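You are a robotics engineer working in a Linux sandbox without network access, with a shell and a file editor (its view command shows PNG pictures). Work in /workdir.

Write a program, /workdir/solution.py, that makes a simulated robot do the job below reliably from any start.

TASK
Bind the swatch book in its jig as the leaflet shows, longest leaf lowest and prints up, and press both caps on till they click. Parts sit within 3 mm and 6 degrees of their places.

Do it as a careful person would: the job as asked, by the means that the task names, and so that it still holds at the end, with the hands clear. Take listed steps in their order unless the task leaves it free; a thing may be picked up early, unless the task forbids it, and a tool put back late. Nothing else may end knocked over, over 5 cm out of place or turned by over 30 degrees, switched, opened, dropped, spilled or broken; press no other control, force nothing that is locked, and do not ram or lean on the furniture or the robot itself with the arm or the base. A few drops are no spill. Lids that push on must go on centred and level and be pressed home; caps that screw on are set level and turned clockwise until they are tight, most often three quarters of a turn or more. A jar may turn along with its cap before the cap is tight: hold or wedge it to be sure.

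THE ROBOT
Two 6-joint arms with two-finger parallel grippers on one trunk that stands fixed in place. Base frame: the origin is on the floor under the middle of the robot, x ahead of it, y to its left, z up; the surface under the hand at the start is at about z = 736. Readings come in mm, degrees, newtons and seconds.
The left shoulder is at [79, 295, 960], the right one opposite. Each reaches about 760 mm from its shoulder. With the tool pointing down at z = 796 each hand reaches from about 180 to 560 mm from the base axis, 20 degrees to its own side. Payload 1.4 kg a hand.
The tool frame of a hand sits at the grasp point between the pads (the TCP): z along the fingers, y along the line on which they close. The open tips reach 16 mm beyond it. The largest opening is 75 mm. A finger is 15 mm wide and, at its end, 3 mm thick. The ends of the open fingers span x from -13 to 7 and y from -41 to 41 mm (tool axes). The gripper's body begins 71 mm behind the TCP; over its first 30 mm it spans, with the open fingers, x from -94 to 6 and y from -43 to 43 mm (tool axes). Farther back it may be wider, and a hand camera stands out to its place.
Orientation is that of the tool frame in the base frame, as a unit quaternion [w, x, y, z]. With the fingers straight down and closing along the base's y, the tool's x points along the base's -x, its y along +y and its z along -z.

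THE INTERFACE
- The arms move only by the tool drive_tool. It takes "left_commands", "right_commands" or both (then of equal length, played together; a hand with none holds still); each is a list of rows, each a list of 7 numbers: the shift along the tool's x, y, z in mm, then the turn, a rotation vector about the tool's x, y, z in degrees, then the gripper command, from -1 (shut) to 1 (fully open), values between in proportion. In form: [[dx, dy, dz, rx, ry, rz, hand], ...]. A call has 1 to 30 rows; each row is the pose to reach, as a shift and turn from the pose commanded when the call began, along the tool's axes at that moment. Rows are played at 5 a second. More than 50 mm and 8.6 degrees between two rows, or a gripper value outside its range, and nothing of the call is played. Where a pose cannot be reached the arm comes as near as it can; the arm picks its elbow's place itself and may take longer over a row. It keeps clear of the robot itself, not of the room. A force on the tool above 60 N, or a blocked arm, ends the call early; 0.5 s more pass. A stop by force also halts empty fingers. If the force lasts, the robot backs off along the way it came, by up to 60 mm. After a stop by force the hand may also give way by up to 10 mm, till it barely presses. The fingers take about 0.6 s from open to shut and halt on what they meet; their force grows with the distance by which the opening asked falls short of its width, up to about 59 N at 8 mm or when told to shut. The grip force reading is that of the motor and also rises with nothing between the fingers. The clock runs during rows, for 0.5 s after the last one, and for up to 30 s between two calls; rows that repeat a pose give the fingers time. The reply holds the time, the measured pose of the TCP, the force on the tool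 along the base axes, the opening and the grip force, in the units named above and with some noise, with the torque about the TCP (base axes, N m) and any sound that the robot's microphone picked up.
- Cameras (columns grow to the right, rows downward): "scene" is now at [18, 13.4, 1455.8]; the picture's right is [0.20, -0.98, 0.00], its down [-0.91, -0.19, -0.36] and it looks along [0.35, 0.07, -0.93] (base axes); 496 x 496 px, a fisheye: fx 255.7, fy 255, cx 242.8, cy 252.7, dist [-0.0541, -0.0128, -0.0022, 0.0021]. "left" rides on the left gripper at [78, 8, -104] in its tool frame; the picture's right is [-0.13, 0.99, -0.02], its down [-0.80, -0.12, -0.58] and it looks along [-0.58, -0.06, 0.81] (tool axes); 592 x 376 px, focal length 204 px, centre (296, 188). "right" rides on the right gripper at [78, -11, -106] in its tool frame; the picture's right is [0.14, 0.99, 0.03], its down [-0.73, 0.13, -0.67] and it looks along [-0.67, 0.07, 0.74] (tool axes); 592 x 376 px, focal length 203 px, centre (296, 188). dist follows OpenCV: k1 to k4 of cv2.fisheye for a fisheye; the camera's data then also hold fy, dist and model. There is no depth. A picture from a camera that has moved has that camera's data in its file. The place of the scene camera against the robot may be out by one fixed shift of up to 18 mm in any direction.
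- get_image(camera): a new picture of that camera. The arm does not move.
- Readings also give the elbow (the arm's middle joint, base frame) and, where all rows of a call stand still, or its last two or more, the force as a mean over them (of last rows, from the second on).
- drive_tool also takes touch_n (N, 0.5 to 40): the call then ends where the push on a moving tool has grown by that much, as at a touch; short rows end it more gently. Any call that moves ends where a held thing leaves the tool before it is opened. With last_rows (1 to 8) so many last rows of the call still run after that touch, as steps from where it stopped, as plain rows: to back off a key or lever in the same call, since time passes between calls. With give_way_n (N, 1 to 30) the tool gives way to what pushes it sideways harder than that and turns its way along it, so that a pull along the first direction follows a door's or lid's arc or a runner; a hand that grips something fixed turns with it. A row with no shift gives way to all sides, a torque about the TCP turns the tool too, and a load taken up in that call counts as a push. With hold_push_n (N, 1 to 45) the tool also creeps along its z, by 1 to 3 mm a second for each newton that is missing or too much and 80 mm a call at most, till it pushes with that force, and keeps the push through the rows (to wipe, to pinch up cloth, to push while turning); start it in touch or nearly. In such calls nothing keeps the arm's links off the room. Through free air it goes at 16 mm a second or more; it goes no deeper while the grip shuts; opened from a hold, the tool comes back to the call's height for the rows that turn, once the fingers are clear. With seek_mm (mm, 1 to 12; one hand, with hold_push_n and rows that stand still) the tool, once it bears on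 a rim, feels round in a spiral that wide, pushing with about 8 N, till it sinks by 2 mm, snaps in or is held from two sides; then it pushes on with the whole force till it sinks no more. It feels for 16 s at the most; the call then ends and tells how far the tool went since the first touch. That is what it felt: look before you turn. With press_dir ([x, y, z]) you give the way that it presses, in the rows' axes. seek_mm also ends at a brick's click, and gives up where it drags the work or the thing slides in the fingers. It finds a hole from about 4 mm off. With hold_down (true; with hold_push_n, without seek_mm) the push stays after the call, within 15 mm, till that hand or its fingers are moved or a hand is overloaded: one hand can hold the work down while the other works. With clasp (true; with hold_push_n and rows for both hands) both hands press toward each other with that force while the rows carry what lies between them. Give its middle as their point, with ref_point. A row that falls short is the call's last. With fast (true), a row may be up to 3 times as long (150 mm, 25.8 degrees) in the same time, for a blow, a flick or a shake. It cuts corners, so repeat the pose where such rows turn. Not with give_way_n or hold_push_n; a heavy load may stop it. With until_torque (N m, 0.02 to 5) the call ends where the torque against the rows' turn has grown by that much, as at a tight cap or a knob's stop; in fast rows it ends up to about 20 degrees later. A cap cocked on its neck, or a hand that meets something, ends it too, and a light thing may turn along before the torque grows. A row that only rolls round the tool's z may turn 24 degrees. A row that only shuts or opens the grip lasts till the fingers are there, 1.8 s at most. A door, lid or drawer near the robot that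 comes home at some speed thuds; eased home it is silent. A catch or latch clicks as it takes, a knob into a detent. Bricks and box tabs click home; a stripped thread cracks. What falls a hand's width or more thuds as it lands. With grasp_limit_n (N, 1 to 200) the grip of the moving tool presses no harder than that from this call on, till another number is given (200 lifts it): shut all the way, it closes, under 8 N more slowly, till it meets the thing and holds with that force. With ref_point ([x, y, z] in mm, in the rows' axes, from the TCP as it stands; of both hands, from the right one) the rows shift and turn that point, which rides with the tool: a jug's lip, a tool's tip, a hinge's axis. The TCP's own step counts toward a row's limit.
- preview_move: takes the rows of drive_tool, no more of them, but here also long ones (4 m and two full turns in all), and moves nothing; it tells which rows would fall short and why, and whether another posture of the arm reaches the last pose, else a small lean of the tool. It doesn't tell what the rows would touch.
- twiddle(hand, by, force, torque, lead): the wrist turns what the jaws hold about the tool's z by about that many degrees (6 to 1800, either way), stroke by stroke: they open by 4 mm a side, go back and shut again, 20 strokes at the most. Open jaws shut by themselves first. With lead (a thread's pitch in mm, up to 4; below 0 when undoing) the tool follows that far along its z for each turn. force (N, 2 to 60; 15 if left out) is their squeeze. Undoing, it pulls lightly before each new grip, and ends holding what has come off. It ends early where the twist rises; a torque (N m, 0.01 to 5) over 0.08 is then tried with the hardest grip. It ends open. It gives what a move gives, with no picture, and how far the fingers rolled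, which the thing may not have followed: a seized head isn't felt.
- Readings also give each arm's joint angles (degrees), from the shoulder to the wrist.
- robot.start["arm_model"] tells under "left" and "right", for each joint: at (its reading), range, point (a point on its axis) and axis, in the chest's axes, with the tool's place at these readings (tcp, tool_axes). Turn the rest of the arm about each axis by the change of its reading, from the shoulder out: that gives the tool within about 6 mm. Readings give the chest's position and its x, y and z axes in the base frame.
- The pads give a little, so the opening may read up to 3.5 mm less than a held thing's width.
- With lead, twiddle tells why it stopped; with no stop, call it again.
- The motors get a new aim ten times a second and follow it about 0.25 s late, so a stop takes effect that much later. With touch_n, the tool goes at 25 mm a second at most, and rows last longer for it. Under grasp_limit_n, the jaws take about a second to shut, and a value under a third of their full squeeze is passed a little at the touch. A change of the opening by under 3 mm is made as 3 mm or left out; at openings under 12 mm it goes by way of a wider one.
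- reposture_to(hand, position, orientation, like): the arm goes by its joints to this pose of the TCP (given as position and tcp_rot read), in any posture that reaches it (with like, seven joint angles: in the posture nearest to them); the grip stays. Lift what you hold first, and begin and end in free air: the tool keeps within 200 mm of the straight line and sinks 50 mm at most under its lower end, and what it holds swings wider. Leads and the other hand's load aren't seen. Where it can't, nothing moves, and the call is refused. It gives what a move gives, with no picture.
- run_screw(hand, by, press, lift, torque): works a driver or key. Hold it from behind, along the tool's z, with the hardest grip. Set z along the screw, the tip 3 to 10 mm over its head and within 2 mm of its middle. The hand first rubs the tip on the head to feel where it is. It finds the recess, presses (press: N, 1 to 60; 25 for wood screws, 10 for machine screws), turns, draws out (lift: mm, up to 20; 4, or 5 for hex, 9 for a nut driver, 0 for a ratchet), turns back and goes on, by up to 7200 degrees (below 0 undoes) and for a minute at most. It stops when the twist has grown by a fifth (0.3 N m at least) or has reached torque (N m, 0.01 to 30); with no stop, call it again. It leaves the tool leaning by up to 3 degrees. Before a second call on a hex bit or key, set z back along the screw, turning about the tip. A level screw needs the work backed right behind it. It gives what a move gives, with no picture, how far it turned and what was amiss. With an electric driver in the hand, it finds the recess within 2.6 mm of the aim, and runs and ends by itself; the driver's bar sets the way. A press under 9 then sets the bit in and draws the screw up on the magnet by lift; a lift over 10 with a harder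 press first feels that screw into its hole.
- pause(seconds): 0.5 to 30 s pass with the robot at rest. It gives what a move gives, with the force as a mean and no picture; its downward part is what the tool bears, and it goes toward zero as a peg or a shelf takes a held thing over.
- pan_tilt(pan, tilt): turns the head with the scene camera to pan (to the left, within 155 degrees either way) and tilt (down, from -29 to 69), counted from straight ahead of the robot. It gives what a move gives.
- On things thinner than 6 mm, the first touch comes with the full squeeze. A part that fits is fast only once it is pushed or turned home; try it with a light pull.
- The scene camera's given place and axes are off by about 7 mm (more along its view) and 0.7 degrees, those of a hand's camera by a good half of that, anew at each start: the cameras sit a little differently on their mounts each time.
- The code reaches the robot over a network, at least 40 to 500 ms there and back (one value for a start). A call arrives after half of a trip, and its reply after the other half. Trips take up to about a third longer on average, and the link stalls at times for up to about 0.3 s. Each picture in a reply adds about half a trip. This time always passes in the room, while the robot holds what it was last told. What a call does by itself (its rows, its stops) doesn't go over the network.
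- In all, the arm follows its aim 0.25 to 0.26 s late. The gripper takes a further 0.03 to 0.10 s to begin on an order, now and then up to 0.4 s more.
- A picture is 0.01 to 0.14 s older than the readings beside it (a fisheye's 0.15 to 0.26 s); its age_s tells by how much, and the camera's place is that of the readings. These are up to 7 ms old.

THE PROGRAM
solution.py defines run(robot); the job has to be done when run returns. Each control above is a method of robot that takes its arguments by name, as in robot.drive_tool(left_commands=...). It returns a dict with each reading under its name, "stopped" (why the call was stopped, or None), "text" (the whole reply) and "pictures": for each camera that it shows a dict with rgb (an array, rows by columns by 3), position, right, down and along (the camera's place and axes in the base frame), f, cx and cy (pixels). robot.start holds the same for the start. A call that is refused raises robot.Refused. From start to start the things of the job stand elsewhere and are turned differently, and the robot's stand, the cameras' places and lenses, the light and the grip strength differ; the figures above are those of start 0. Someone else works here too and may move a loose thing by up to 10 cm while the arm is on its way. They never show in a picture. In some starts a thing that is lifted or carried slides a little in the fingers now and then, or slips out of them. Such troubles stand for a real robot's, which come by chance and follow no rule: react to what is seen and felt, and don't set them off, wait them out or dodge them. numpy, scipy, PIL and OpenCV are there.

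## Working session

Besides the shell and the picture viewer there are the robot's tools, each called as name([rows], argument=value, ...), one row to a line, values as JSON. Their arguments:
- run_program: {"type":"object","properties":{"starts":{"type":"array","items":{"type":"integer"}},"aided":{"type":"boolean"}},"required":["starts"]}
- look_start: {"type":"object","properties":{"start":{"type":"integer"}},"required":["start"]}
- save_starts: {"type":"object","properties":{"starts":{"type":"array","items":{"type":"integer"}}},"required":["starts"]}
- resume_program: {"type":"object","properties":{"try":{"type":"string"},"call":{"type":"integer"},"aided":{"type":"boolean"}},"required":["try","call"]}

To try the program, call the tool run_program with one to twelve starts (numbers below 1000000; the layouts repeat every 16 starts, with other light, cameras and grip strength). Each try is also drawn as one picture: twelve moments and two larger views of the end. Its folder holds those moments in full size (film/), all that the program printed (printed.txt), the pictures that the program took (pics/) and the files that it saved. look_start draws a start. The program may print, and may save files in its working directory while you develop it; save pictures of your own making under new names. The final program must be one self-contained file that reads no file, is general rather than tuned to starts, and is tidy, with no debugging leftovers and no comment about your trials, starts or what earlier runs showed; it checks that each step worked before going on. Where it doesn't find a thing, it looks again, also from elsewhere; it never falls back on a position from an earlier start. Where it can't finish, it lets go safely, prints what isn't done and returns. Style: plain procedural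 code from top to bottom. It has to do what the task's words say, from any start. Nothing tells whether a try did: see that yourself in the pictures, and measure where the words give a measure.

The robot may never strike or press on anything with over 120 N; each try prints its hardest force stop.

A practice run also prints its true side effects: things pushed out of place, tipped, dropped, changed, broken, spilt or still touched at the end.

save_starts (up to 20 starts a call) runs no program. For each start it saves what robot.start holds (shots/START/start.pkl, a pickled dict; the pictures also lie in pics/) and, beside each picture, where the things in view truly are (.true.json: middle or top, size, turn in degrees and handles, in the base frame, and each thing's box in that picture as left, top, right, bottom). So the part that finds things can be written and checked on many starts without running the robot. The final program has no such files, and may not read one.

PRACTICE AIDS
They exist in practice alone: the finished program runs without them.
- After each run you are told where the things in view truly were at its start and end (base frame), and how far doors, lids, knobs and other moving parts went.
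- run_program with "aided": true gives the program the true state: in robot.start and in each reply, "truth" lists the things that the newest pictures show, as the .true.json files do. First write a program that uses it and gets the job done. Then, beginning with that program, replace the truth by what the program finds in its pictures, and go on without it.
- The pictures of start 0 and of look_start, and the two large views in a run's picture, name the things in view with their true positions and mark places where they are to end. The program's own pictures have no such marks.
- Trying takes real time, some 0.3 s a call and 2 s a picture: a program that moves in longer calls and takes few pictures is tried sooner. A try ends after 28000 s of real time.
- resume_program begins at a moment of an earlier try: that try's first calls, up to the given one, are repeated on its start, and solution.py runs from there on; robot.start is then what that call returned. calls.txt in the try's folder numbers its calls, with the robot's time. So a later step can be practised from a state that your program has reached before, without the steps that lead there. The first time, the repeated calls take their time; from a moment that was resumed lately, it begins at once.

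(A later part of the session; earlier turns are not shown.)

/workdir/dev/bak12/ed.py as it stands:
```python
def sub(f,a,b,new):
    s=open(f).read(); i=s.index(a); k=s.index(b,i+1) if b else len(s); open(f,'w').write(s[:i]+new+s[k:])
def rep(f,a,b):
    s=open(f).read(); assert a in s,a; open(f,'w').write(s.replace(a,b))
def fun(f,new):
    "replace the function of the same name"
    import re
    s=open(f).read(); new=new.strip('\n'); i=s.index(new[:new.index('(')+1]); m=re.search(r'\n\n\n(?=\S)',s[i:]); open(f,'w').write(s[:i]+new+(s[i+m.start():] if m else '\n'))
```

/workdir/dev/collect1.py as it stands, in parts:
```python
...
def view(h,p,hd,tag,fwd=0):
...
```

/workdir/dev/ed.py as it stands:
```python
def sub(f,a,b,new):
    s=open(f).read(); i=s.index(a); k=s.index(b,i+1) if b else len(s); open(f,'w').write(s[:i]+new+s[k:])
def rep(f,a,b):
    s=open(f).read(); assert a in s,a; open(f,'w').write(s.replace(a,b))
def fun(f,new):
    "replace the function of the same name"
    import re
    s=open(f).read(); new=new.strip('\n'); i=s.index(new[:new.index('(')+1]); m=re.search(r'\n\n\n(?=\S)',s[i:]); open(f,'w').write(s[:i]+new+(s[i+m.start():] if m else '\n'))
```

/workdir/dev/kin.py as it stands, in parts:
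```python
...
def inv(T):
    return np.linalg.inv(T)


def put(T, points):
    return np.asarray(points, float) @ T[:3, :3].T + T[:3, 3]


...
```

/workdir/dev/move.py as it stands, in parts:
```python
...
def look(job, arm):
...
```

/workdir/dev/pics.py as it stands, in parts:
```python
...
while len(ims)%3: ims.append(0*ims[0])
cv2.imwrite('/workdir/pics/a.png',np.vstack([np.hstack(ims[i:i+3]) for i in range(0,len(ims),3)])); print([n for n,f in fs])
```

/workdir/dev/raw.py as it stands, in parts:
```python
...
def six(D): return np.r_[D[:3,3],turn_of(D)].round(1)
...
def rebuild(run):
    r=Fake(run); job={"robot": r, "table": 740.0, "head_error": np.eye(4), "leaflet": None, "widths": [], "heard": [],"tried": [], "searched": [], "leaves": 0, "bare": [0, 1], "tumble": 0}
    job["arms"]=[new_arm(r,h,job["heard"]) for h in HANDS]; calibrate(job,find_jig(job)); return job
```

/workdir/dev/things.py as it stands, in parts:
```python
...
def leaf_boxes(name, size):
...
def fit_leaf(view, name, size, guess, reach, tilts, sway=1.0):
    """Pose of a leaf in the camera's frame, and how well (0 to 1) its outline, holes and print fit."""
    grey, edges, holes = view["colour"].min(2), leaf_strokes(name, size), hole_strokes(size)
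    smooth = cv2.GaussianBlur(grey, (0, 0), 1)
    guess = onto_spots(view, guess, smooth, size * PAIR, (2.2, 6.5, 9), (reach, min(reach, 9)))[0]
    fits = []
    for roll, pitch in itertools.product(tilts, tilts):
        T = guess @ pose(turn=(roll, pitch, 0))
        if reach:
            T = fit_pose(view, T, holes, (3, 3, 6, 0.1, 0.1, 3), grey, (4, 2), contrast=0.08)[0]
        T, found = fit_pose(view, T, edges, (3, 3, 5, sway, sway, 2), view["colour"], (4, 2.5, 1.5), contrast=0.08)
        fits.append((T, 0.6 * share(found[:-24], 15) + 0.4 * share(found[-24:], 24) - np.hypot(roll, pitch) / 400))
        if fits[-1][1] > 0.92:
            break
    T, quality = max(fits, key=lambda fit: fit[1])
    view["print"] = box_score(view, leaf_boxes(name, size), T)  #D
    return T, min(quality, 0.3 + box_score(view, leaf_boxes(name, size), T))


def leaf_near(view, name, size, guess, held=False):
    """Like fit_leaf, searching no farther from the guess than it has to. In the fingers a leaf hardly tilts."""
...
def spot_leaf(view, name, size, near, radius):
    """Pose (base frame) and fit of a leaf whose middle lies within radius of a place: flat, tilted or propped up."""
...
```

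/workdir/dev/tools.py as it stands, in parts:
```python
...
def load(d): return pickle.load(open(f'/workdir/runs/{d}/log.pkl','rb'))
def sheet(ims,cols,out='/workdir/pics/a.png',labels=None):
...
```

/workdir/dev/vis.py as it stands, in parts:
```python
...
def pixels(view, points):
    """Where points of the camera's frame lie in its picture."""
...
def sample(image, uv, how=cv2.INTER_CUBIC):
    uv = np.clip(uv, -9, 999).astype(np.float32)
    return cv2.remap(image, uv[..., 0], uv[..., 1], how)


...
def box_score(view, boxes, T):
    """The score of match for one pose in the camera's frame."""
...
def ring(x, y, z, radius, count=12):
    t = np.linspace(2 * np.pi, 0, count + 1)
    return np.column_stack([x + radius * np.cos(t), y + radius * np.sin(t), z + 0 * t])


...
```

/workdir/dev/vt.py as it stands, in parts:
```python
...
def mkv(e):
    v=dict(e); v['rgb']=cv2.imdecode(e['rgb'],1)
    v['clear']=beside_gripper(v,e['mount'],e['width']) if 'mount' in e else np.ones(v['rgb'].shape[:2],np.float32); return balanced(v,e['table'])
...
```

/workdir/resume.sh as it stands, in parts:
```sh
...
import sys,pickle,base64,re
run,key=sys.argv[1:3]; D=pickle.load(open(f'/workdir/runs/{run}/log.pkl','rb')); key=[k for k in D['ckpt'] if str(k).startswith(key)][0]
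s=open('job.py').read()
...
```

run_program(starts=[3052,3053,3054,3055,3056,3057,3058,3059,3060,3067,3070,3071])

```text
start 3052: the program ran to its end; ended at 1450 s after 608 calls; force stops 0; side effects: none; picture: runs/076_start3052/film.png
truly, at the start (base frame, mm): floral swatch leaf middle [509.0, 392.0, 766.0], turned -72.0 degrees; striped swatch leaf middle [365.0, -256.0, 767.0], turned 87.0 degrees; spotted swatch leaf middle [599.0, 422.0, 766.0], turned -72.0 degrees; zigzag swatch leaf middle [418.0, 362.0, 760.0], turned -72.0 degrees; title cover middle [453.0, -257.0, 767.0], turned 85.0 degrees; post cap middle [465.0, -374.0, 751.0], turned 77.0 degrees; post cap middle [485.0, -107.0, 751.0], turned -79.0 degrees; short leaf rest middle [410.0, -259.0, 755.0], turned -93.0 degrees; long leaf rest middle [520.0, 373.0, 754.0], turned -52.0 degrees
truly, at the end (base frame, mm): floral swatch leaf middle [483.0, 44.0, 757.0], turned -94.0 degrees; striped swatch leaf middle [484.0, 62.0, 761.0], turned -93.0 degrees; spotted swatch leaf middle [485.0, 79.0, 765.0], turned -93.0 degrees; zigzag swatch leaf middle [487.0, 98.0, 769.0], turned -93.0 degrees; title cover middle [487.0, 115.0, 773.0], turned -93.0 degrees; post cap middle [503.0, 138.0, 783.0], turned -59.0 degrees; post cap middle [475.0, 140.0, 783.0], turned -58.0 degrees; short leaf rest middle [410.0, -259.0, 755.0], turned -93.0 degrees; long leaf rest middle [517.0, 371.0, 754.0], turned -52.0 degrees
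striped leaf: not where it was expected
The book is bound, and both caps have clicked.

start 3053: the program ran to its end; ended at 3840 s after 1133 calls; force stops 0; side effects: book spotted on the floor; picture: runs/076_start3053/film.png
truly, at the start (base frame, mm): floral swatch leaf middle [538.0, 334.0, 767.0], turned -68.0 degrees; striped swatch leaf middle [493.0, -352.0, 766.0], turned 100.0 degrees; spotted swatch leaf middle [624.0, 369.0, 767.0], turned -68.0 degrees; zigzag swatch leaf middle [430.0, 289.0, 767.0], turned -49.0 degrees; title cover middle [575.0, -346.0, 766.0], turned 117.0 degrees; post cap middle [578.0, -81.0, 752.0], turned -166.0 degrees; post cap middle [524.0, -201.0, 752.0], turned -107.0 degrees; short leaf rest middle [538.0, -362.0, 755.0], turned -63.0 degrees; long leaf rest middle [538.0, 334.0, 755.0], turned -68.0 degrees
truly, at the end (base frame, mm): floral swatch leaf middle [530.0, 6.0, 758.0], turned -92.0 degrees; striped swatch leaf middle [531.0, 24.0, 761.0], turned -92.0 degrees; zigzag swatch leaf middle [430.0, 289.0, 767.0], turned -49.0 degrees; title cover middle [575.0, -346.0, 766.0], turned 117.0 degrees; short leaf rest middle [537.0, -362.0, 755.0], turned -64.0 degrees; long leaf rest middle [539.0, 334.0, 755.0], turned -68.0 degrees
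spotted leaf: stopped in row 19 (left hand): the held thing left the tool; the commanded pose is now the measured one
spotted leaf: not found
spotted leaf: not found
spotted leaf: not found
spotted leaf: not found
spotted leaf: not found
spotted leaf: not found
spotted leaf: not found
spotted leaf: not found
spotted leaf: not found
spotted leaf: not found
spotted leaf: not found
spotted leaf: not found
spotted leaf: not found
spotted leaf: not found
spotted leaf: not found
spotted leaf: not found
spotted leaf: not found
spotted leaf: not found
spotted leaf: not found
Stopped: the spotted leaf could not be bound. Not in place: spotted leaf, zigzag leaf, title cover, a cap, a cap.

start 3054: the program ran to its end; ended at 1130 s after 649 calls; force stops 0; side effects: none; picture: runs/076_start3054/film.png
truly, at the start (base frame, mm): floral swatch leaf middle [455.0, 244.0, 760.0], turned -62.0 degrees; striped swatch leaf middle [386.0, -241.0, 760.0], turned 82.0 degrees; spotted swatch leaf middle [539.0, 289.0, 760.0], turned -62.0 degrees; zigzag swatch leaf middle [371.0, 199.0, 760.0], turned -62.0 degrees; title cover middle [471.0, -255.0, 760.0], turned -99.0 degrees; post cap middle [304.0, -202.0, 744.0], turned 29.0 degrees; post cap middle [412.0, 95.0, 744.0], turned -7.0 degrees; long leaf rest middle [455.0, 244.0, 748.0], turned -62.0 degrees; back cover middle [475.0, -11.0, 765.0], turned -93.0 degrees; short leaf rest middle [430.0, -247.0, 747.0], turned -98.0 degrees
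truly, at the end (base frame, mm): floral swatch leaf middle [475.0, -7.0, 754.0], turned -93.0 degrees; striped swatch leaf middle [475.0, 11.0, 759.0], turned -93.0 degrees; spotted swatch leaf middle [476.0, 30.0, 763.0], turned -93.0 degrees; zigzag swatch leaf middle [478.0, 49.0, 767.0], turned -92.0 degrees; title cover middle [479.0, 67.0, 771.0], turned -92.0 degrees; post cap middle [465.0, 94.0, 782.0], turned -132.0 degrees; post cap middle [495.0, 93.0, 782.0], turned -148.0 degrees; long leaf rest middle [455.0, 244.0, 748.0], turned -62.0 degrees; short leaf rest middle [430.0, -247.0, 747.0], turned -98.0 degrees
The book is bound, and both caps have clicked.

start 3055: the program ran to its end; ended at 1518 s after 687 calls; force stops 0; side effects: none; picture: runs/076_start3055/film.png
truly, at the start (base frame, mm): floral swatch leaf middle [529.0, 156.0, 757.0], turned -70.0 degrees; striped swatch leaf middle [421.0, -377.0, 757.0], turned 73.0 degrees; spotted swatch leaf middle [613.0, 187.0, 757.0], turned -70.0 degrees; zigzag swatch leaf middle [444.0, 126.0, 757.0], turned -70.0 degrees; title cover middle [510.0, -408.0, 757.0], turned -108.0 degrees; post cap middle [389.0, -105.0, 741.0], turned -170.0 degrees; back cover middle [531.0, -108.0, 762.0], turned -93.0 degrees; short leaf rest middle [465.0, -391.0, 744.0], turned -107.0 degrees
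truly, at the end (base frame, mm): floral swatch leaf middle [534.0, -111.0, 751.0], turned -94.0 degrees; striped swatch leaf middle [536.0, -92.0, 755.0], turned -94.0 degrees; spotted swatch leaf middle [536.0, -72.0, 760.0], turned -94.0 degrees; zigzag swatch leaf middle [539.0, -54.0, 764.0], turned -93.0 degrees; title cover middle [540.0, -35.0, 768.0], turned -93.0 degrees; short leaf rest middle [464.0, -390.0, 744.0], turned -107.0 degrees
The book is bound, and both caps have clicked.

start 3056: the program ran to its end; ended at 1400 s after 1027 calls; force stops 0; side effects: none; picture: runs/076_start3056/film.png
truly, at the start (base frame, mm): floral swatch leaf middle [366.0, 336.0, 757.0], turned -69.0 degrees; striped swatch leaf middle [312.0, -209.0, 758.0], turned 80.0 degrees; spotted swatch leaf middle [452.0, 369.0, 753.0], turned -70.0 degrees; zigzag swatch leaf middle [281.0, 303.0, 741.0], turned -69.0 degrees; title cover middle [419.0, -199.0, 758.0], turned 99.0 degrees; post cap middle [290.0, -21.0, 744.0], turned -54.0 degrees; post cap middle [566.0, -248.0, 744.0], turned 26.0 degrees; back cover middle [381.0, 73.0, 764.0], turned -93.0 degrees; short leaf rest middle [377.0, -206.0, 746.0], turned -83.0 degrees; long leaf rest middle [405.0, 380.0, 745.0], turned -20.0 degrees; leaflet middle [716.0, 136.0, 864.0], turned -108.0 degrees
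truly, at the end (base frame, mm): floral swatch leaf middle [380.0, 76.0, 754.0], turned -94.0 degrees; striped swatch leaf middle [381.0, 95.0, 758.0], turned -94.0 degrees; spotted swatch leaf middle [381.0, 115.0, 762.0], turned -94.0 degrees; zigzag swatch leaf middle [383.0, 133.0, 766.0], turned -94.0 degrees; title cover middle [385.0, 152.0, 771.0], turned -93.0 degrees; long leaf rest middle [401.0, 387.0, 745.0], turned -18.0 degrees; short leaf rest middle [377.0, -206.0, 746.0], turned -83.0 degrees
floral leaf: the arm fell short
striped leaf: not where it was expected
The book is bound, and both caps have clicked.

start 3057: the program ran to its end; ended at 1213 s after 524 calls; force stops 0; side effects: none; picture: runs/076_start3057/film.png
truly, at the start (base frame, mm): floral swatch leaf middle [445.0, 367.0, 772.0], turned -82.0 degrees; striped swatch leaf middle [531.0, -214.0, 771.0], turned 94.0 degrees; spotted swatch leaf middle [536.0, 379.0, 772.0], turned -82.0 degrees; zigzag swatch leaf middle [354.0, 354.0, 772.0], turned -82.0 degrees; title cover middle [617.0, -205.0, 771.0], turned 96.0 degrees; post cap middle [529.0, 52.0, 755.0], turned 79.0 degrees; post cap middle [348.0, -33.0, 755.0], turned -95.0 degrees; long leaf rest middle [445.0, 367.0, 759.0], turned -82.0 degrees; short leaf rest middle [574.0, -211.0, 759.0], turned -86.0 degrees
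truly, at the end (base frame, mm): floral swatch leaf middle [463.0, 87.0, 761.0], turned -85.0 degrees; striped swatch leaf middle [463.0, 104.0, 765.0], turned -85.0 degrees; spotted swatch leaf middle [461.0, 120.0, 769.0], turned -85.0 degrees; zigzag swatch leaf middle [460.0, 137.0, 772.0], turned -85.0 degrees; title cover middle [459.0, 153.0, 776.0], turned -85.0 degrees; long leaf rest middle [448.0, 369.0, 759.0], turned -83.0 degrees
cap: not where it was expected
The book is bound, and both caps have clicked.

start 3058: the program ran to its end; ended at 1209 s after 1065 calls; force stops 0; side effects: none; picture: runs/076_start3058/film.png
truly, at the start (base frame, mm): floral swatch leaf middle [289.0, 464.0, 757.0], turned -73.0 degrees; striped swatch leaf middle [372.0, -198.0, 759.0], turned 75.0 degrees; spotted swatch leaf middle [375.0, 490.0, 754.0], turned -72.0 degrees; zigzag swatch leaf middle [202.0, 438.0, 750.0], turned -75.0 degrees; title cover middle [465.0, -223.0, 759.0], turned 68.0 degrees; post cap middle [443.0, 72.0, 744.0], turned -15.0 degrees; short leaf rest middle [417.0, -210.0, 747.0], turned -105.0 degrees; long leaf rest middle [346.0, 455.0, 746.0], turned -108.0 degrees
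truly, at the end (base frame, mm): floral swatch leaf middle [370.0, 126.0, 750.0], turned -83.0 degrees; striped swatch leaf middle [368.0, 143.0, 754.0], turned -83.0 degrees; spotted swatch leaf middle [366.0, 161.0, 758.0], turned -83.0 degrees; zigzag swatch leaf middle [364.0, 178.0, 762.0], turned -83.0 degrees; title cover middle [362.0, 196.0, 766.0], turned -83.0 degrees; long leaf rest middle [347.0, 453.0, 746.0], turned -108.0 degrees; short leaf rest middle [416.0, -210.0, 747.0], turned -105.0 degrees
cap: not where it was expected
The book is bound, and both caps have clicked.

start 3059: the program ran to its end; ended at 1487 s after 925 calls; force stops 0; side effects: none; picture: runs/076_start3059/film.png
truly, at the start (base frame, mm): floral swatch leaf middle [348.0, 452.0, 769.0], turned -90.0 degrees; striped swatch leaf middle [431.0, -168.0, 766.0], turned 96.0 degrees; spotted swatch leaf middle [441.0, 451.0, 769.0], turned -90.0 degrees; zigzag swatch leaf middle [255.0, 456.0, 769.0], turned -112.0 degrees; title cover middle [507.0, -180.0, 766.0], turned 77.0 degrees; post cap middle [336.0, -68.0, 752.0], turned -131.0 degrees; post cap middle [501.0, -87.0, 752.0], turned 106.0 degrees; long leaf rest middle [348.0, 452.0, 756.0], turned -90.0 degrees; back cover middle [415.0, 135.0, 768.0], turned -83.0 degrees; short leaf rest middle [466.0, -172.0, 755.0], turned -103.0 degrees
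truly, at the end (base frame, mm): floral swatch leaf middle [415.0, 138.0, 758.0], turned -83.0 degrees; striped swatch leaf middle [412.0, 154.0, 762.0], turned -83.0 degrees; spotted swatch leaf middle [410.0, 171.0, 766.0], turned -84.0 degrees; zigzag swatch leaf middle [408.0, 187.0, 770.0], turned -84.0 degrees; title cover middle [406.0, 204.0, 774.0], turned -84.0 degrees; long leaf rest middle [351.0, 450.0, 756.0], turned -90.0 degrees
striped leaf: not where it was expected
The book is bound, and both caps have clicked.

start 3060: the program ran to its end; ended at 1664 s after 668 calls; force stops 0; side effects: none; picture: runs/076_start3060/film.png
truly, at the start (base frame, mm): floral swatch leaf middle [495.0, 236.0, 767.0], turned -95.0 degrees; striped swatch leaf middle [393.0, -297.0, 768.0], turned 93.0 degrees; spotted swatch leaf middle [590.0, 228.0, 767.0], turned -95.0 degrees; zigzag swatch leaf middle [394.0, 226.0, 767.0], turned -91.0 degrees; title cover middle [482.0, -295.0, 768.0], turned -87.0 degrees; post cap middle [417.0, -444.0, 752.0], turned 65.0 degrees; post cap middle [551.0, -132.0, 752.0], turned -157.0 degrees; short leaf rest middle [439.0, -295.0, 755.0], turned -87.0 degrees; long leaf rest middle [495.0, 236.0, 755.0], turned -95.0 degrees
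truly, at the end (base frame, mm): floral swatch leaf middle [488.0, -2.0, 762.0], turned -92.0 degrees; striped swatch leaf middle [489.0, 16.0, 766.0], turned -92.0 degrees; spotted swatch leaf middle [489.0, 33.0, 770.0], turned -91.0 degrees; zigzag swatch leaf middle [490.0, 51.0, 774.0], turned -91.0 degrees; title cover middle [490.0, 69.0, 778.0], turned -91.0 degrees; post cap middle [476.0, 95.0, 788.0], turned -113.0 degrees; post cap middle [505.0, 94.0, 788.0], turned -112.0 degrees; short leaf rest middle [439.0, -295.0, 755.0], turned -87.0 degrees; long leaf rest middle [495.0, 236.0, 755.0], turned -95.0 degrees
The book is bound, and both caps have clicked.

start 3067: the program ran to its end; ended at 1948 s after 756 calls; force stops 0; side effects: none; picture: runs/076_start3067/film.png
truly, at the start (base frame, mm): floral swatch leaf middle [490.0, 263.0, 771.0], turned -67.0 degrees; striped swatch leaf middle [450.0, -300.0, 771.0], turned 111.0 degrees; spotted swatch leaf middle [572.0, 298.0, 771.0], turned -67.0 degrees; zigzag swatch leaf middle [394.0, 239.0, 771.0], turned -80.0 degrees; title cover middle [539.0, -267.0, 771.0], turned -56.0 degrees; post cap middle [351.0, 10.0, 756.0], turned -2.0 degrees; post cap middle [754.0, -247.0, 756.0], turned 69.0 degrees; short leaf rest middle [494.0, -284.0, 759.0], turned -69.0 degrees; long leaf rest middle [490.0, 263.0, 759.0], turned -67.0 degrees
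truly, at the end (base frame, mm): floral swatch leaf middle [484.0, 3.0, 766.0], turned -96.0 degrees; striped swatch leaf middle [487.0, 21.0, 770.0], turned -96.0 degrees; spotted swatch leaf middle [488.0, 40.0, 774.0], turned -96.0 degrees; zigzag swatch leaf middle [491.0, 58.0, 779.0], turned -95.0 degrees; title cover middle [493.0, 76.0, 783.0], turned -95.0 degrees; post cap middle [480.0, 103.0, 793.0], turned -122.0 degrees; post cap middle [509.0, 100.0, 793.0], turned -95.0 degrees; short leaf rest middle [494.0, -284.0, 759.0], turned -69.0 degrees; long leaf rest middle [493.0, 264.0, 759.0], turned -67.0 degrees
title cover: not where it was expected
title cover: not where it was expected
title cover: not where it was expected
title cover: not where it was expected
The book is bound, and both caps have clicked.

start 3070: the program ran to its end; ended at 1269 s after 590 calls; force stops 0; side effects: none; picture: runs/076_start3070/film.png
truly, at the start (base frame, mm): floral swatch leaf middle [455.0, 244.0, 760.0], turned -62.0 degrees; striped swatch leaf middle [386.0, -241.0, 760.0], turned 82.0 degrees; spotted swatch leaf middle [539.0, 289.0, 760.0], turned -62.0 degrees; zigzag swatch leaf middle [371.0, 199.0, 760.0], turned -62.0 degrees; title cover middle [471.0, -255.0, 760.0], turned -99.0 degrees; post cap middle [304.0, -202.0, 744.0], turned 29.0 degrees; post cap middle [412.0, 95.0, 744.0], turned -7.0 degrees; long leaf rest middle [455.0, 244.0, 748.0], turned -62.0 degrees; back cover middle [475.0, -11.0, 765.0], turned -93.0 degrees; short leaf rest middle [430.0, -247.0, 747.0], turned -98.0 degrees
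truly, at the end (base frame, mm): floral swatch leaf middle [476.0, -8.0, 754.0], turned -93.0 degrees; striped swatch leaf middle [476.0, 11.0, 759.0], turned -93.0 degrees; spotted swatch leaf middle [478.0, 29.0, 763.0], turned -93.0 degrees; zigzag swatch leaf middle [478.0, 48.0, 767.0], turned -93.0 degrees; title cover middle [480.0, 66.0, 771.0], turned -93.0 degrees; post cap middle [466.0, 93.0, 782.0], turned -132.0 degrees; post cap middle [495.0, 92.0, 782.0], turned -143.0 degrees; long leaf rest middle [454.0, 245.0, 748.0], turned -61.0 degrees; short leaf rest middle [430.0, -247.0, 747.0], turned -98.0 degrees
The book is bound, and both caps have clicked.

start 3071: the program ran to its end; ended at 1269 s after 606 calls; force stops 0; side effects: none; picture: runs/076_start3071/film.png
truly, at the start (base frame, mm): floral swatch leaf middle [529.0, 156.0, 757.0], turned -70.0 degrees; striped swatch leaf middle [421.0, -377.0, 757.0], turned 73.0 degrees; spotted swatch leaf middle [613.0, 187.0, 757.0], turned -70.0 degrees; zigzag swatch leaf middle [444.0, 126.0, 757.0], turned -70.0 degrees; title cover middle [510.0, -408.0, 757.0], turned -108.0 degrees; post cap middle [598.0, -326.0, 741.0], turned -83.0 degrees; post cap middle [389.0, -105.0, 741.0], turned -170.0 degrees; back cover middle [531.0, -108.0, 762.0], turned -93.0 degrees; short leaf rest middle [465.0, -391.0, 744.0], turned -107.0 degrees
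truly, at the end (base frame, mm): floral swatch leaf middle [536.0, -113.0, 751.0], turned -94.0 degrees; striped swatch leaf middle [537.0, -94.0, 755.0], turned -94.0 degrees; spotted swatch leaf middle [538.0, -75.0, 760.0], turned -94.0 degrees; zigzag swatch leaf middle [539.0, -56.0, 764.0], turned -95.0 degrees; title cover middle [541.0, -38.0, 768.0], turned -94.0 degrees; short leaf rest middle [465.0, -391.0, 744.0], turned -107.0 degrees
cap: not where it was expected
The book is bound, and both caps have clicked.
```

View /workdir/runs/076_start3053/film.png

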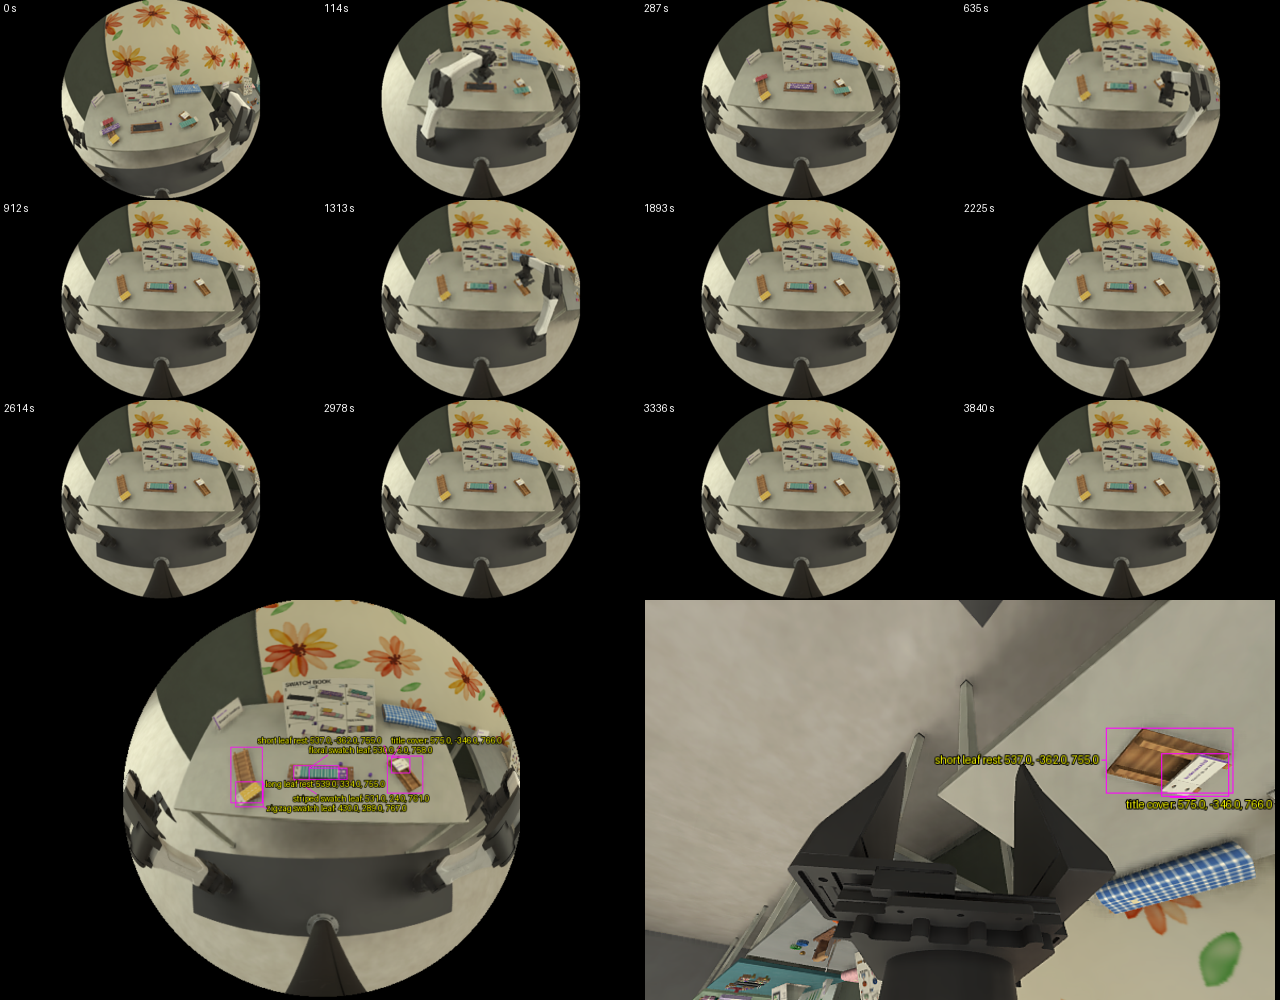

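save_starts(starts=[3053,3067])

```text
shots/3053: start.pkl, pics/000_scene.true.json, pics/000_right.true.json, pics/000_left.true.json
shots/3067: start.pkl, pics/000_scene.true.json, pics/000_right.true.json, pics/000_left.true.json
```

```bash
cd /workdir; ls runs/076_start3053/pics/*.png | sed 's/.*\///; s/.png//' | sort -n | sed -n '55,90p' | tr '\n' ' '; echo; ls runs/076_start3067/pics/*.png | sed 's/.*\///; s/.png//' | sort -n | sed -n '90,190p' | tr '\n' ' '; ls -d runs/*/log.pkl | sed 's/runs\///; s/\/log.pkl//' | tail -70 | tr '\n' ' '
```

```text
230_scene 234_left 237_left 240_left 245_left 247_left 250_left 256_left 264_left 267_left 270_left 284_left 289_left 293_scene 296_right 298_right 303_right 305_right 312_left 314_left 316_left 318_left 321_left 323_left 329_left 334_left 339_scene 342_right 344_right 346_right 348_right 355_left 357_left 362_left 364_left 368_left 
336_scene 340_right 344_scene 348_right 351_right 353_right 356_right 364_right 371_left 374_left 377_left 382_left 384_left 387_left 390_left 404_right 412_left 419_right 421_right 426_scene 428_right 432_scene 436_right 439_right 441_right 444_right 450_right 458_left 461_left 464_left 467_left 480_right 487_left 490_left 493_left 496_left 500_left 513_right 521_left 524_left 529_left 531_left 534_left 537_left 540_left 548_left 551_left 553_left 557_left 564_right 568_scene 571_left 574_left 577_left 580_left 583_left 586_left 590_left 592_left 595_left 598_left 607_left 610_left 613_left 617_left 620_left 623_left 627_left 631_left 639_left 645_scene 648_right 654_right 657_right 660_right 664_right 667_right 670_right 681_right 686_right 689_right 698_right 703_scene 707_right 710_right 714_right 717_right 720_right 723_right 726_right 740_left 743_left 746_left 749_left 752_left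 755_left 759_left 761_left 764_left 767_left 770_left 046_start1615 046_start1631 046_start1647 047_start1615 048_start1615 049_start1647 049_start2000 049_start2005 049_start2008 049_start2009 049_start2010 049_start2011 049_start2012 049_start2013 049_start2014 049_start2015 050_start2001 050_start2002 050_start2003 050_start2004 052_start2017 052_start2018 052_start2019 052_start2020 052_start2022 052_start2023 053_start2016 053_start2019 053_start2021 053_start2023 053_start2024 053_start2025 053_start2026 053_start2027 053_start2028 053_start2029 054_start2024 054_start2030 054_start2031 054_start2033 054_start2034 054_start2035 054_start2036 054_start2038 054_start2039 054_start2043 057_start2039 058_start2036 059_start2036 060_start2024 061_start2024 062_start2039 063_start2031 063_start3008 063_start3009 063_start3010 063_start3011 063_start3012 063_start3013 063_start3014 063_start3015 063_start3016 064_start3010 065_start2024 068_start3017 068_start3023 069_start3023 070_start3023 075_start27 075_start43 
```

```bash
cd /workdir; cat > dev/sheet.py <<'E'
# sheet.py RUN n n n ... : whole pictures by number
import cv2,numpy as np,sys,glob
ims=[]
for n in sys.argv[2:]:
    f=glob.glob(f'/workdir/runs/{sys.argv[1]}/pics/{int(n):03d}_*.png')[0]; im=cv2.imread(f)
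    im=cv2.resize(im[:300,66:526] if im.shape[1]>500 else im[100:300,95:402],(460,300)); cv2.putText(im,f.split('/')[-1][:-4],(3,14),0,0.5,(0,255,255),1); ims.append(im)
while len(ims)%3: ims.append(0*ims[0])
cv2.imwrite('/workdir/pics/a.png',np.vstack([np.hstack(ims[i:i+3]) for i in range(0,len(ims),3)]))
E
python3 dev/sheet.py 076_start3067 450 458 464 467 487 500 521 540 548 557 564 571
```

```text
(no output)
```

View /workdir/pics/a.png

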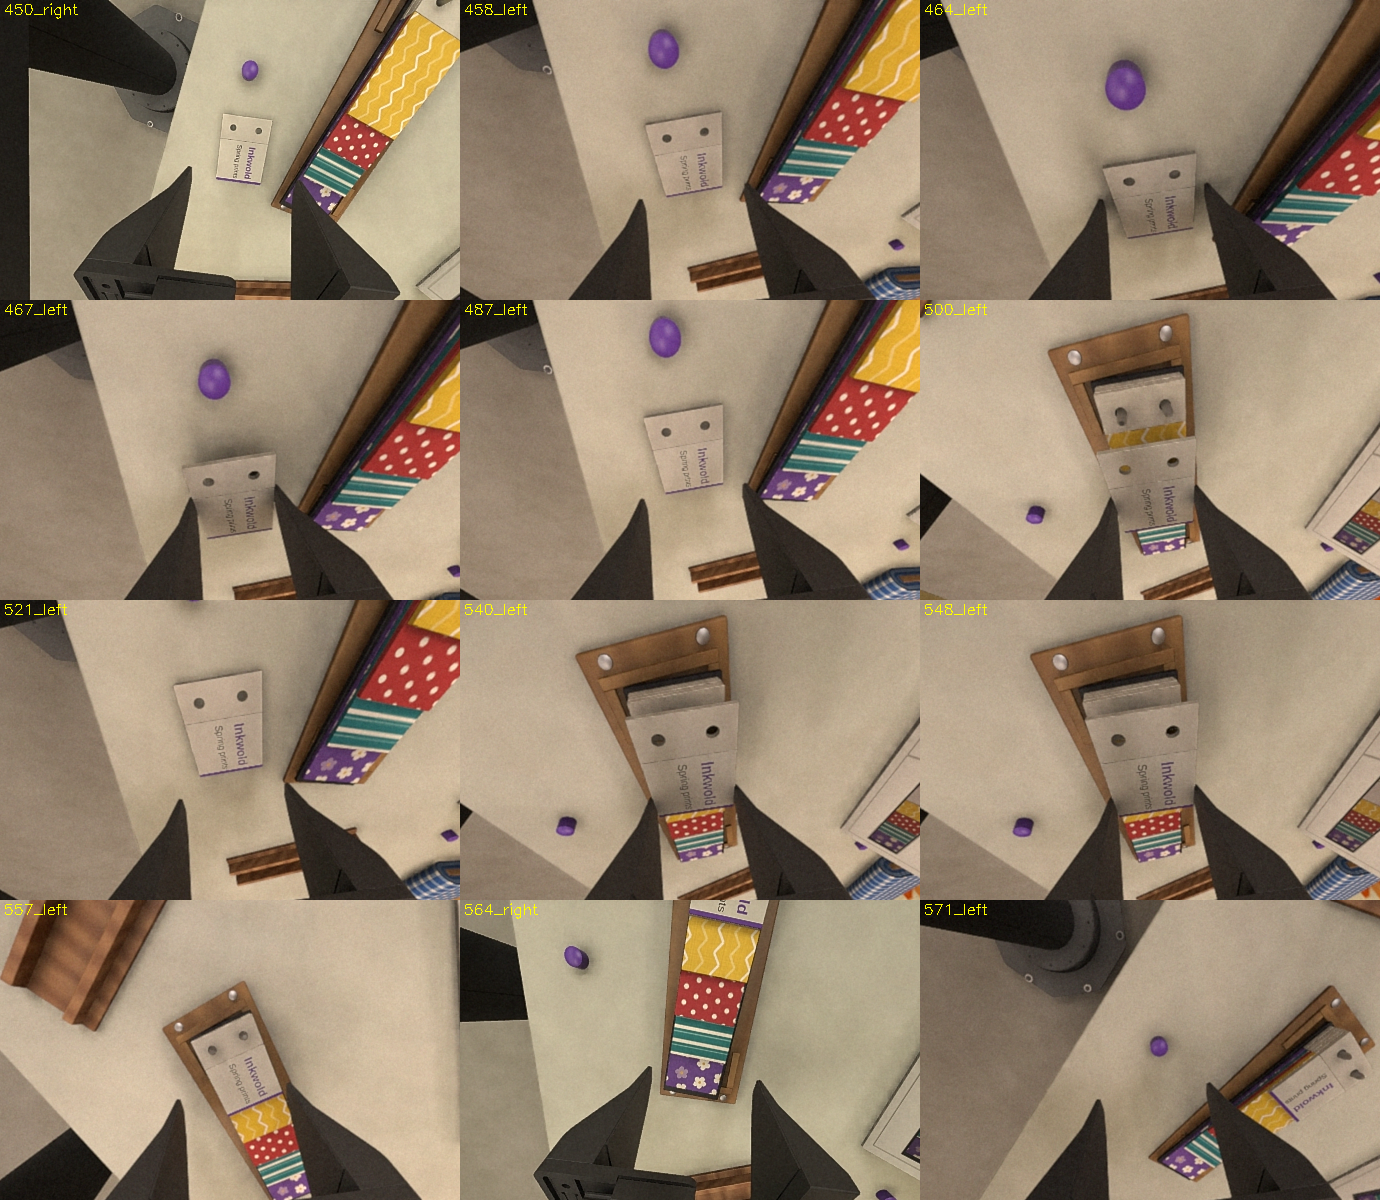

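```bash
cd /workdir/dev; cat > /tmp/e.py <<'E'
from raw import *
job=rebuild('076_start3067'); job['size']=s=1.057; r=job['robot']
L,R=job['arms']; name='title cover'
_bs=box_score
def parts(v,T):
    return [round(float(_bs(v,[b],T)),2) for b in leaf_boxes(name,s)]
def geo(v,g,held):
    import raw
    raw.box_score=lambda *a:1
    T,q=leaf_near(v,name,s,g,held); raw.box_score=_bs; return T,q
r.n=457; L['width']=72; v=look(job,L); p,q=spot_leaf(v,name,s,(350,-70,job['table']+4),70); print(six(p),q)
for n in 458,461,464,467,487,490,493,496,500:
    r.n=n-1; held=n in(467,496,500); L['width']=56 if held else 72; v=look(job,L)
    T,q=geo(v,T if held else inv(v['pose'])@p,held)
    uv=pixels(v,put(T,[[(-20,15,0),(-5,0,0),(-40,18,0)]]))
    print(n,round(q,2),round(float(_bs(v,leaf_boxes(name,s),T)),2),parts(v,T),sample(v['colour'],uv).mean(1))
E
PYTHONPATH=$PYTHONPATH:. python3 /tmp/e.py | tail -10; cat vt.py; cat score.py | head -30
```

```text
[367.4 -47.2 753.2   1.3   0.9 103. ] 1.0
458 0.92 1.12 [0.38, -0.03, -0.2, -0.19, 0.42, 0.0, 0.31, -0.02, 0.16, 0.07, -0.0, -0.0, 0.11, 0.11] [[0.94 0.93 0.96]]
461 1.0 0.88 [0.37, -0.06, -0.19, -0.15, 0.31, 0.0, 0.23, -0.01, 0.12, 0.06, -0.01, -0.0, 0.11, 0.11] [[0.85 0.84 0.86]]
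464 0.96 0.77 [0.32, -0.17, -0.13, -0.11, 0.26, 0.0, 0.29, -0.01, 0.08, 0.03, -0.01, -0.0, 0.11, 0.11] [[0.79 0.77 0.79]]
467 0.82 0.21 [0.28, -0.29, -0.2, -0.13, 0.19, 0.0, 0.14, -0.01, 0.03, 0.01, -0.0, -0.0, 0.09, 0.1] [[0.73 0.7  0.71]]
487 1.0 1.09 [0.38, -0.03, -0.2, -0.19, 0.42, 0.0, 0.27, -0.01, 0.16, 0.07, -0.0, -0.0, 0.11, 0.11] [[0.97 0.97 0.99]]
490 0.94 0.98 [0.37, -0.06, -0.19, -0.15, 0.36, 0.0, 0.25, -0.01, 0.14, 0.06, -0.01, -0.0, 0.11, 0.11] [[0.87 0.85 0.87]]
493 0.96 0.87 [0.33, -0.13, -0.14, -0.11, 0.28, 0.0, 0.28, -0.01, 0.1, 0.04, -0.01, -0.0, 0.11, 0.11] [[0.86 0.84 0.87]]
496 0.9 0.47 [0.29, -0.27, -0.2, -0.1, 0.19, -0.0, 0.3, -0.01, 0.05, 0.02, -0.01, -0.0, 0.1, 0.11] [[0.76 0.74 0.75]]
500 0.92 0.18 [0.28, -0.31, -0.2, -0.19, 0.15, -0.02, 0.29, -0.0, 0.06, 0.01, -0.0, -0.0, 0.07, 0.04] [[0.68 0.65 0.65]]
from kin import *
from tools import *
exec(open('/workdir/dev/vis.py').read())
exec(open('/workdir/dev/things.py').read())
from vis0 import draw,RUNS,scale_of,table_of
MO=pickle.load(open('/workdir/dev/mounts.pkl','rb'))
def mkview(d,e):
    v=dict(e['pic']); h=e['cam']
    if h=='scene': v['pose']=camera_pose(v); v['clear']=np.ones(v['rgb'].shape[:2],np.float32)
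    else: v['pose']=e['read'][h]@MO[d,h]; v['clear']=beside_gripper(v,MO[d,h],e['r'][h+'_grip_width'])
    v['clear'][[0,1,-2,-1]]=0; v['clear'][:,[0,1,-2,-1]]=0
    v['colour']=(v['rgb']/table_colour(v,740)).astype(np.float32); return v
exec(open('/workdir/dev/move.py').read())
def mkv(e):
    v=dict(e); v['rgb']=cv2.imdecode(e['rgb'],1)
    v['clear']=beside_gripper(v,e['mount'],e['width']) if 'mount' in e else np.ones(v['rgb'].shape[:2],np.float32); return balanced(v,e['table'])
def dots(v,P,box,k=3,col=(0,255,0),r=16):
    "zoomed crop box=(cx,cy,w,h) with camera-frame points P"
    o=(int(np.clip(box[0]-box[2]/2,0,v['rgb'].shape[1]-box[2])),int(np.clip(box[1]-box[3]/2,0,v['rgb'].shape[0]-box[3]))); im=zoom(v['rgb'],(*o,o[0]+box[2],o[1]+box[3]),k)
    for p in pixels(v,np.reshape(P,(-1,3))): cv2.circle(im,tuple((((p-o+.5)*k-.5)*16).astype(int).tolist()),r,col,-1,cv2.LINE_AA,4)
    return im
ER=pickle.load(open('/workdir/dev/errors.pkl','rb'))
def mkcal(d,e,D):
    v=mkview(d,e); h=e['cam']; a=D['arms'][h]; v['pose']=pose(-ER[d][:3])@forward(a,joints_for(a,e['read'][h])[0]+ER[d,h])@MO[d,h]; return v
"score.py glob: end state by the logged truth"
import sys,re,os
from tools import *
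for d in sorted(glob.glob('/workdir/runs/'+sys.argv[1]),key=lambda s:(s.split('_start')[0],int(s.split('start')[1]))):
    r=os.path.basename(d); txt=open(d+'/printed.txt').read()
    print(r,'L%d'%(int(r.split('start')[1])%16),'BOUND' if 'is bound' in txt else 'FAIL','CRASH'*('Traceback' in txt or 'Error' in txt),re.findall(r'#\d+','#0 '+txt)[-1],'setbacks',[(a,b[:22]) for a,b in re.findall(r'#(\d+) SETBACK (?:stopped.*\): )?(.*)',txt) if b!='dropped'][:9],'pop'*txt.count('pop'),'dips',len(re.findall('entered[^\n]*\]\n',txt)),'picks %d/%d'%(txt.count(' high '),txt.count('width')),end=' ')
    if not os.path.exists(d+'/log.pkl'): print('nolog'); continue
    D=load(r); first={}; last={}
    for e in D['log']:
        for t in e['truth'] or []: first.setdefault(t['name'],t); last[t['name']]=t
    if 'back cover' not in last: print(); continue
    c=last['back cover']; s=D['job'].get('size',1); a=np.radians(c['yaw']%180); R=np.array([[np.cos(a),np.sin(a)],[-np.sin(a),np.cos(a)]]); o=[]
    for k,L in ('floral swatch leaf',215),('striped swatch leaf',180),('spotted swatch leaf',145),('zigzag swatch leaf',110),('title cover',75):
        if k in last: x,y=R@np.subtract(last[k]['centre'],c['centre'])[:2]-[s*(96+13-L/2),0]; o.append('%.1f,%.1f,%d'%(x,y,(last[k]['yaw']-c['yaw']+180)%360-180))
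    caps={tuple(t['centre'][:2]):t['foot_top_z'][1]-c['foot_top_z'][1] for e in D['log'][-2:] for t in e['truth'] if t['name']=='post cap'}
    print('\n    ',' '.join(o),'caps',list(caps.values()),'moved',{k[:5]:int(np.linalg.norm(np.subtract(last[k]['centre'],first[k]['centre']))) for k in last if k[:4] in('back','long','shor')})
```

```bash
cd /workdir/dev; cat > /tmp/p.py <<'E'
from ed import *
rep('things.py','''    view["print"] = box_score(view, leaf_boxes(name, size), T)  #D
    return T, min(quality, 0.3 + box_score(view, leaf_boxes(name, size), T))
''','''    paper = sample(view["colour"], pixels(view, put(T, [ring(0, 0, 0, 6)]))).mean()
    unshaded = dict(view, colour=view["colour"] / np.clip(paper, 0.5, 1))
    view["print"] = box_score(unshaded, leaf_boxes(name, size), T)  #D
    return T, min(quality, 0.3 + box_score(unshaded, leaf_boxes(name, size), T))
''')
E
PYTHONPATH=$PYTHONPATH:. python3 /tmp/p.py
cat > /tmp/e.py <<'E'
from raw import *
job=rebuild('076_start3067'); job['size']=s=1.057; r=job['robot']
L,R=job['arms']; name='title cover'
r.n=457; L['width']=72; v=look(job,L); p,q=spot_leaf(v,name,s,(350,-70,job['table']+4),70); print(six(p),q)
for n in 458,461,464,467,487,490,493,496,500:
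    r.n=n-1; held=n in(467,496,500); L['width']=56 if held else 72; v=look(job,L)
    T,q=leaf_near(v,name,s,T if held else inv(v['pose'])@p,held); print(n,round(q,2),round(float(v['print']),2))
import glob
res={}
for d in sorted(glob.glob('/workdir/runs/05[234]_*/log.pkl')+glob.glob('/workdir/runs/063_*/log.pkl')):
    D=pickle.load(open(d,'rb'))
    for e in D['log']:
        if 'leaf' in e and e['q']>0.5 and e['leaf'][0] in('title cover','zigzag leaf') or 'leaf' in e and e.get('print',1)<0.7 and e['q']>0.5:
            v=mkv(e); name,T,s=e['leaf']
            paper = sample(v["colour"], pixels(v, put(T, [ring(0, 0, 0, 6)]))).mean()
            u = dict(v, colour=v["colour"] / np.clip(paper, 0.5, 1))
            res.setdefault(name,[]).append((box_score(v,leaf_boxes(name,s),T),box_score(u,leaf_boxes(name,s),T),paper))
for k,x in res.items(): print(k,len(x)); print(np.percentile(x,[0,1,5,25,50],axis=0).T)
E
PYTHONPATH=$PYTHONPATH:. python3 /tmp/e.py | tail -32
```

```text
jig view right 0.8440366972477065
jig view right 0.8839285714285714
jig view right 0.7441860465116279
jig view right 1.0
mount [-0.68  2.02 -3.58]
jig view left 0.9052631578947369
jig view left 0.7946428571428571
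jig view left 0.8709677419354839
jig view left 0.9433962264150944
mount [ 6.04 -1.36  0.  ]
calib [ -2.31  -0.4   -0.    -2.35  -2.6    1.34  -0.48   0.77  -0.62   2.2    2.18  -0.82 -12.54   0.91  -4.17  -0.18] 1.1725433510377121
[367.4 -47.2 753.2   1.3   0.9 103. ] 1.0
458 0.92 1.16
461 1.0 1.0
464 0.96 1.04
467 0.82 0.72
487 1.0 1.13
490 0.94 1.05
493 0.96 1.02
496 0.9 0.85
500 0.92 0.98
zigzag leaf 628
[[0.43 0.53 0.74 1.01 1.15]
 [0.71 0.82 0.89 1.12 1.21]
 [0.4  0.57 0.71 0.92 1.05]]
title cover 677
[[0.69 0.94 1.09 1.26 1.38]
 [0.69 0.99 1.11 1.27 1.39]
 [0.23 0.54 0.89 1.06 1.16]]
```

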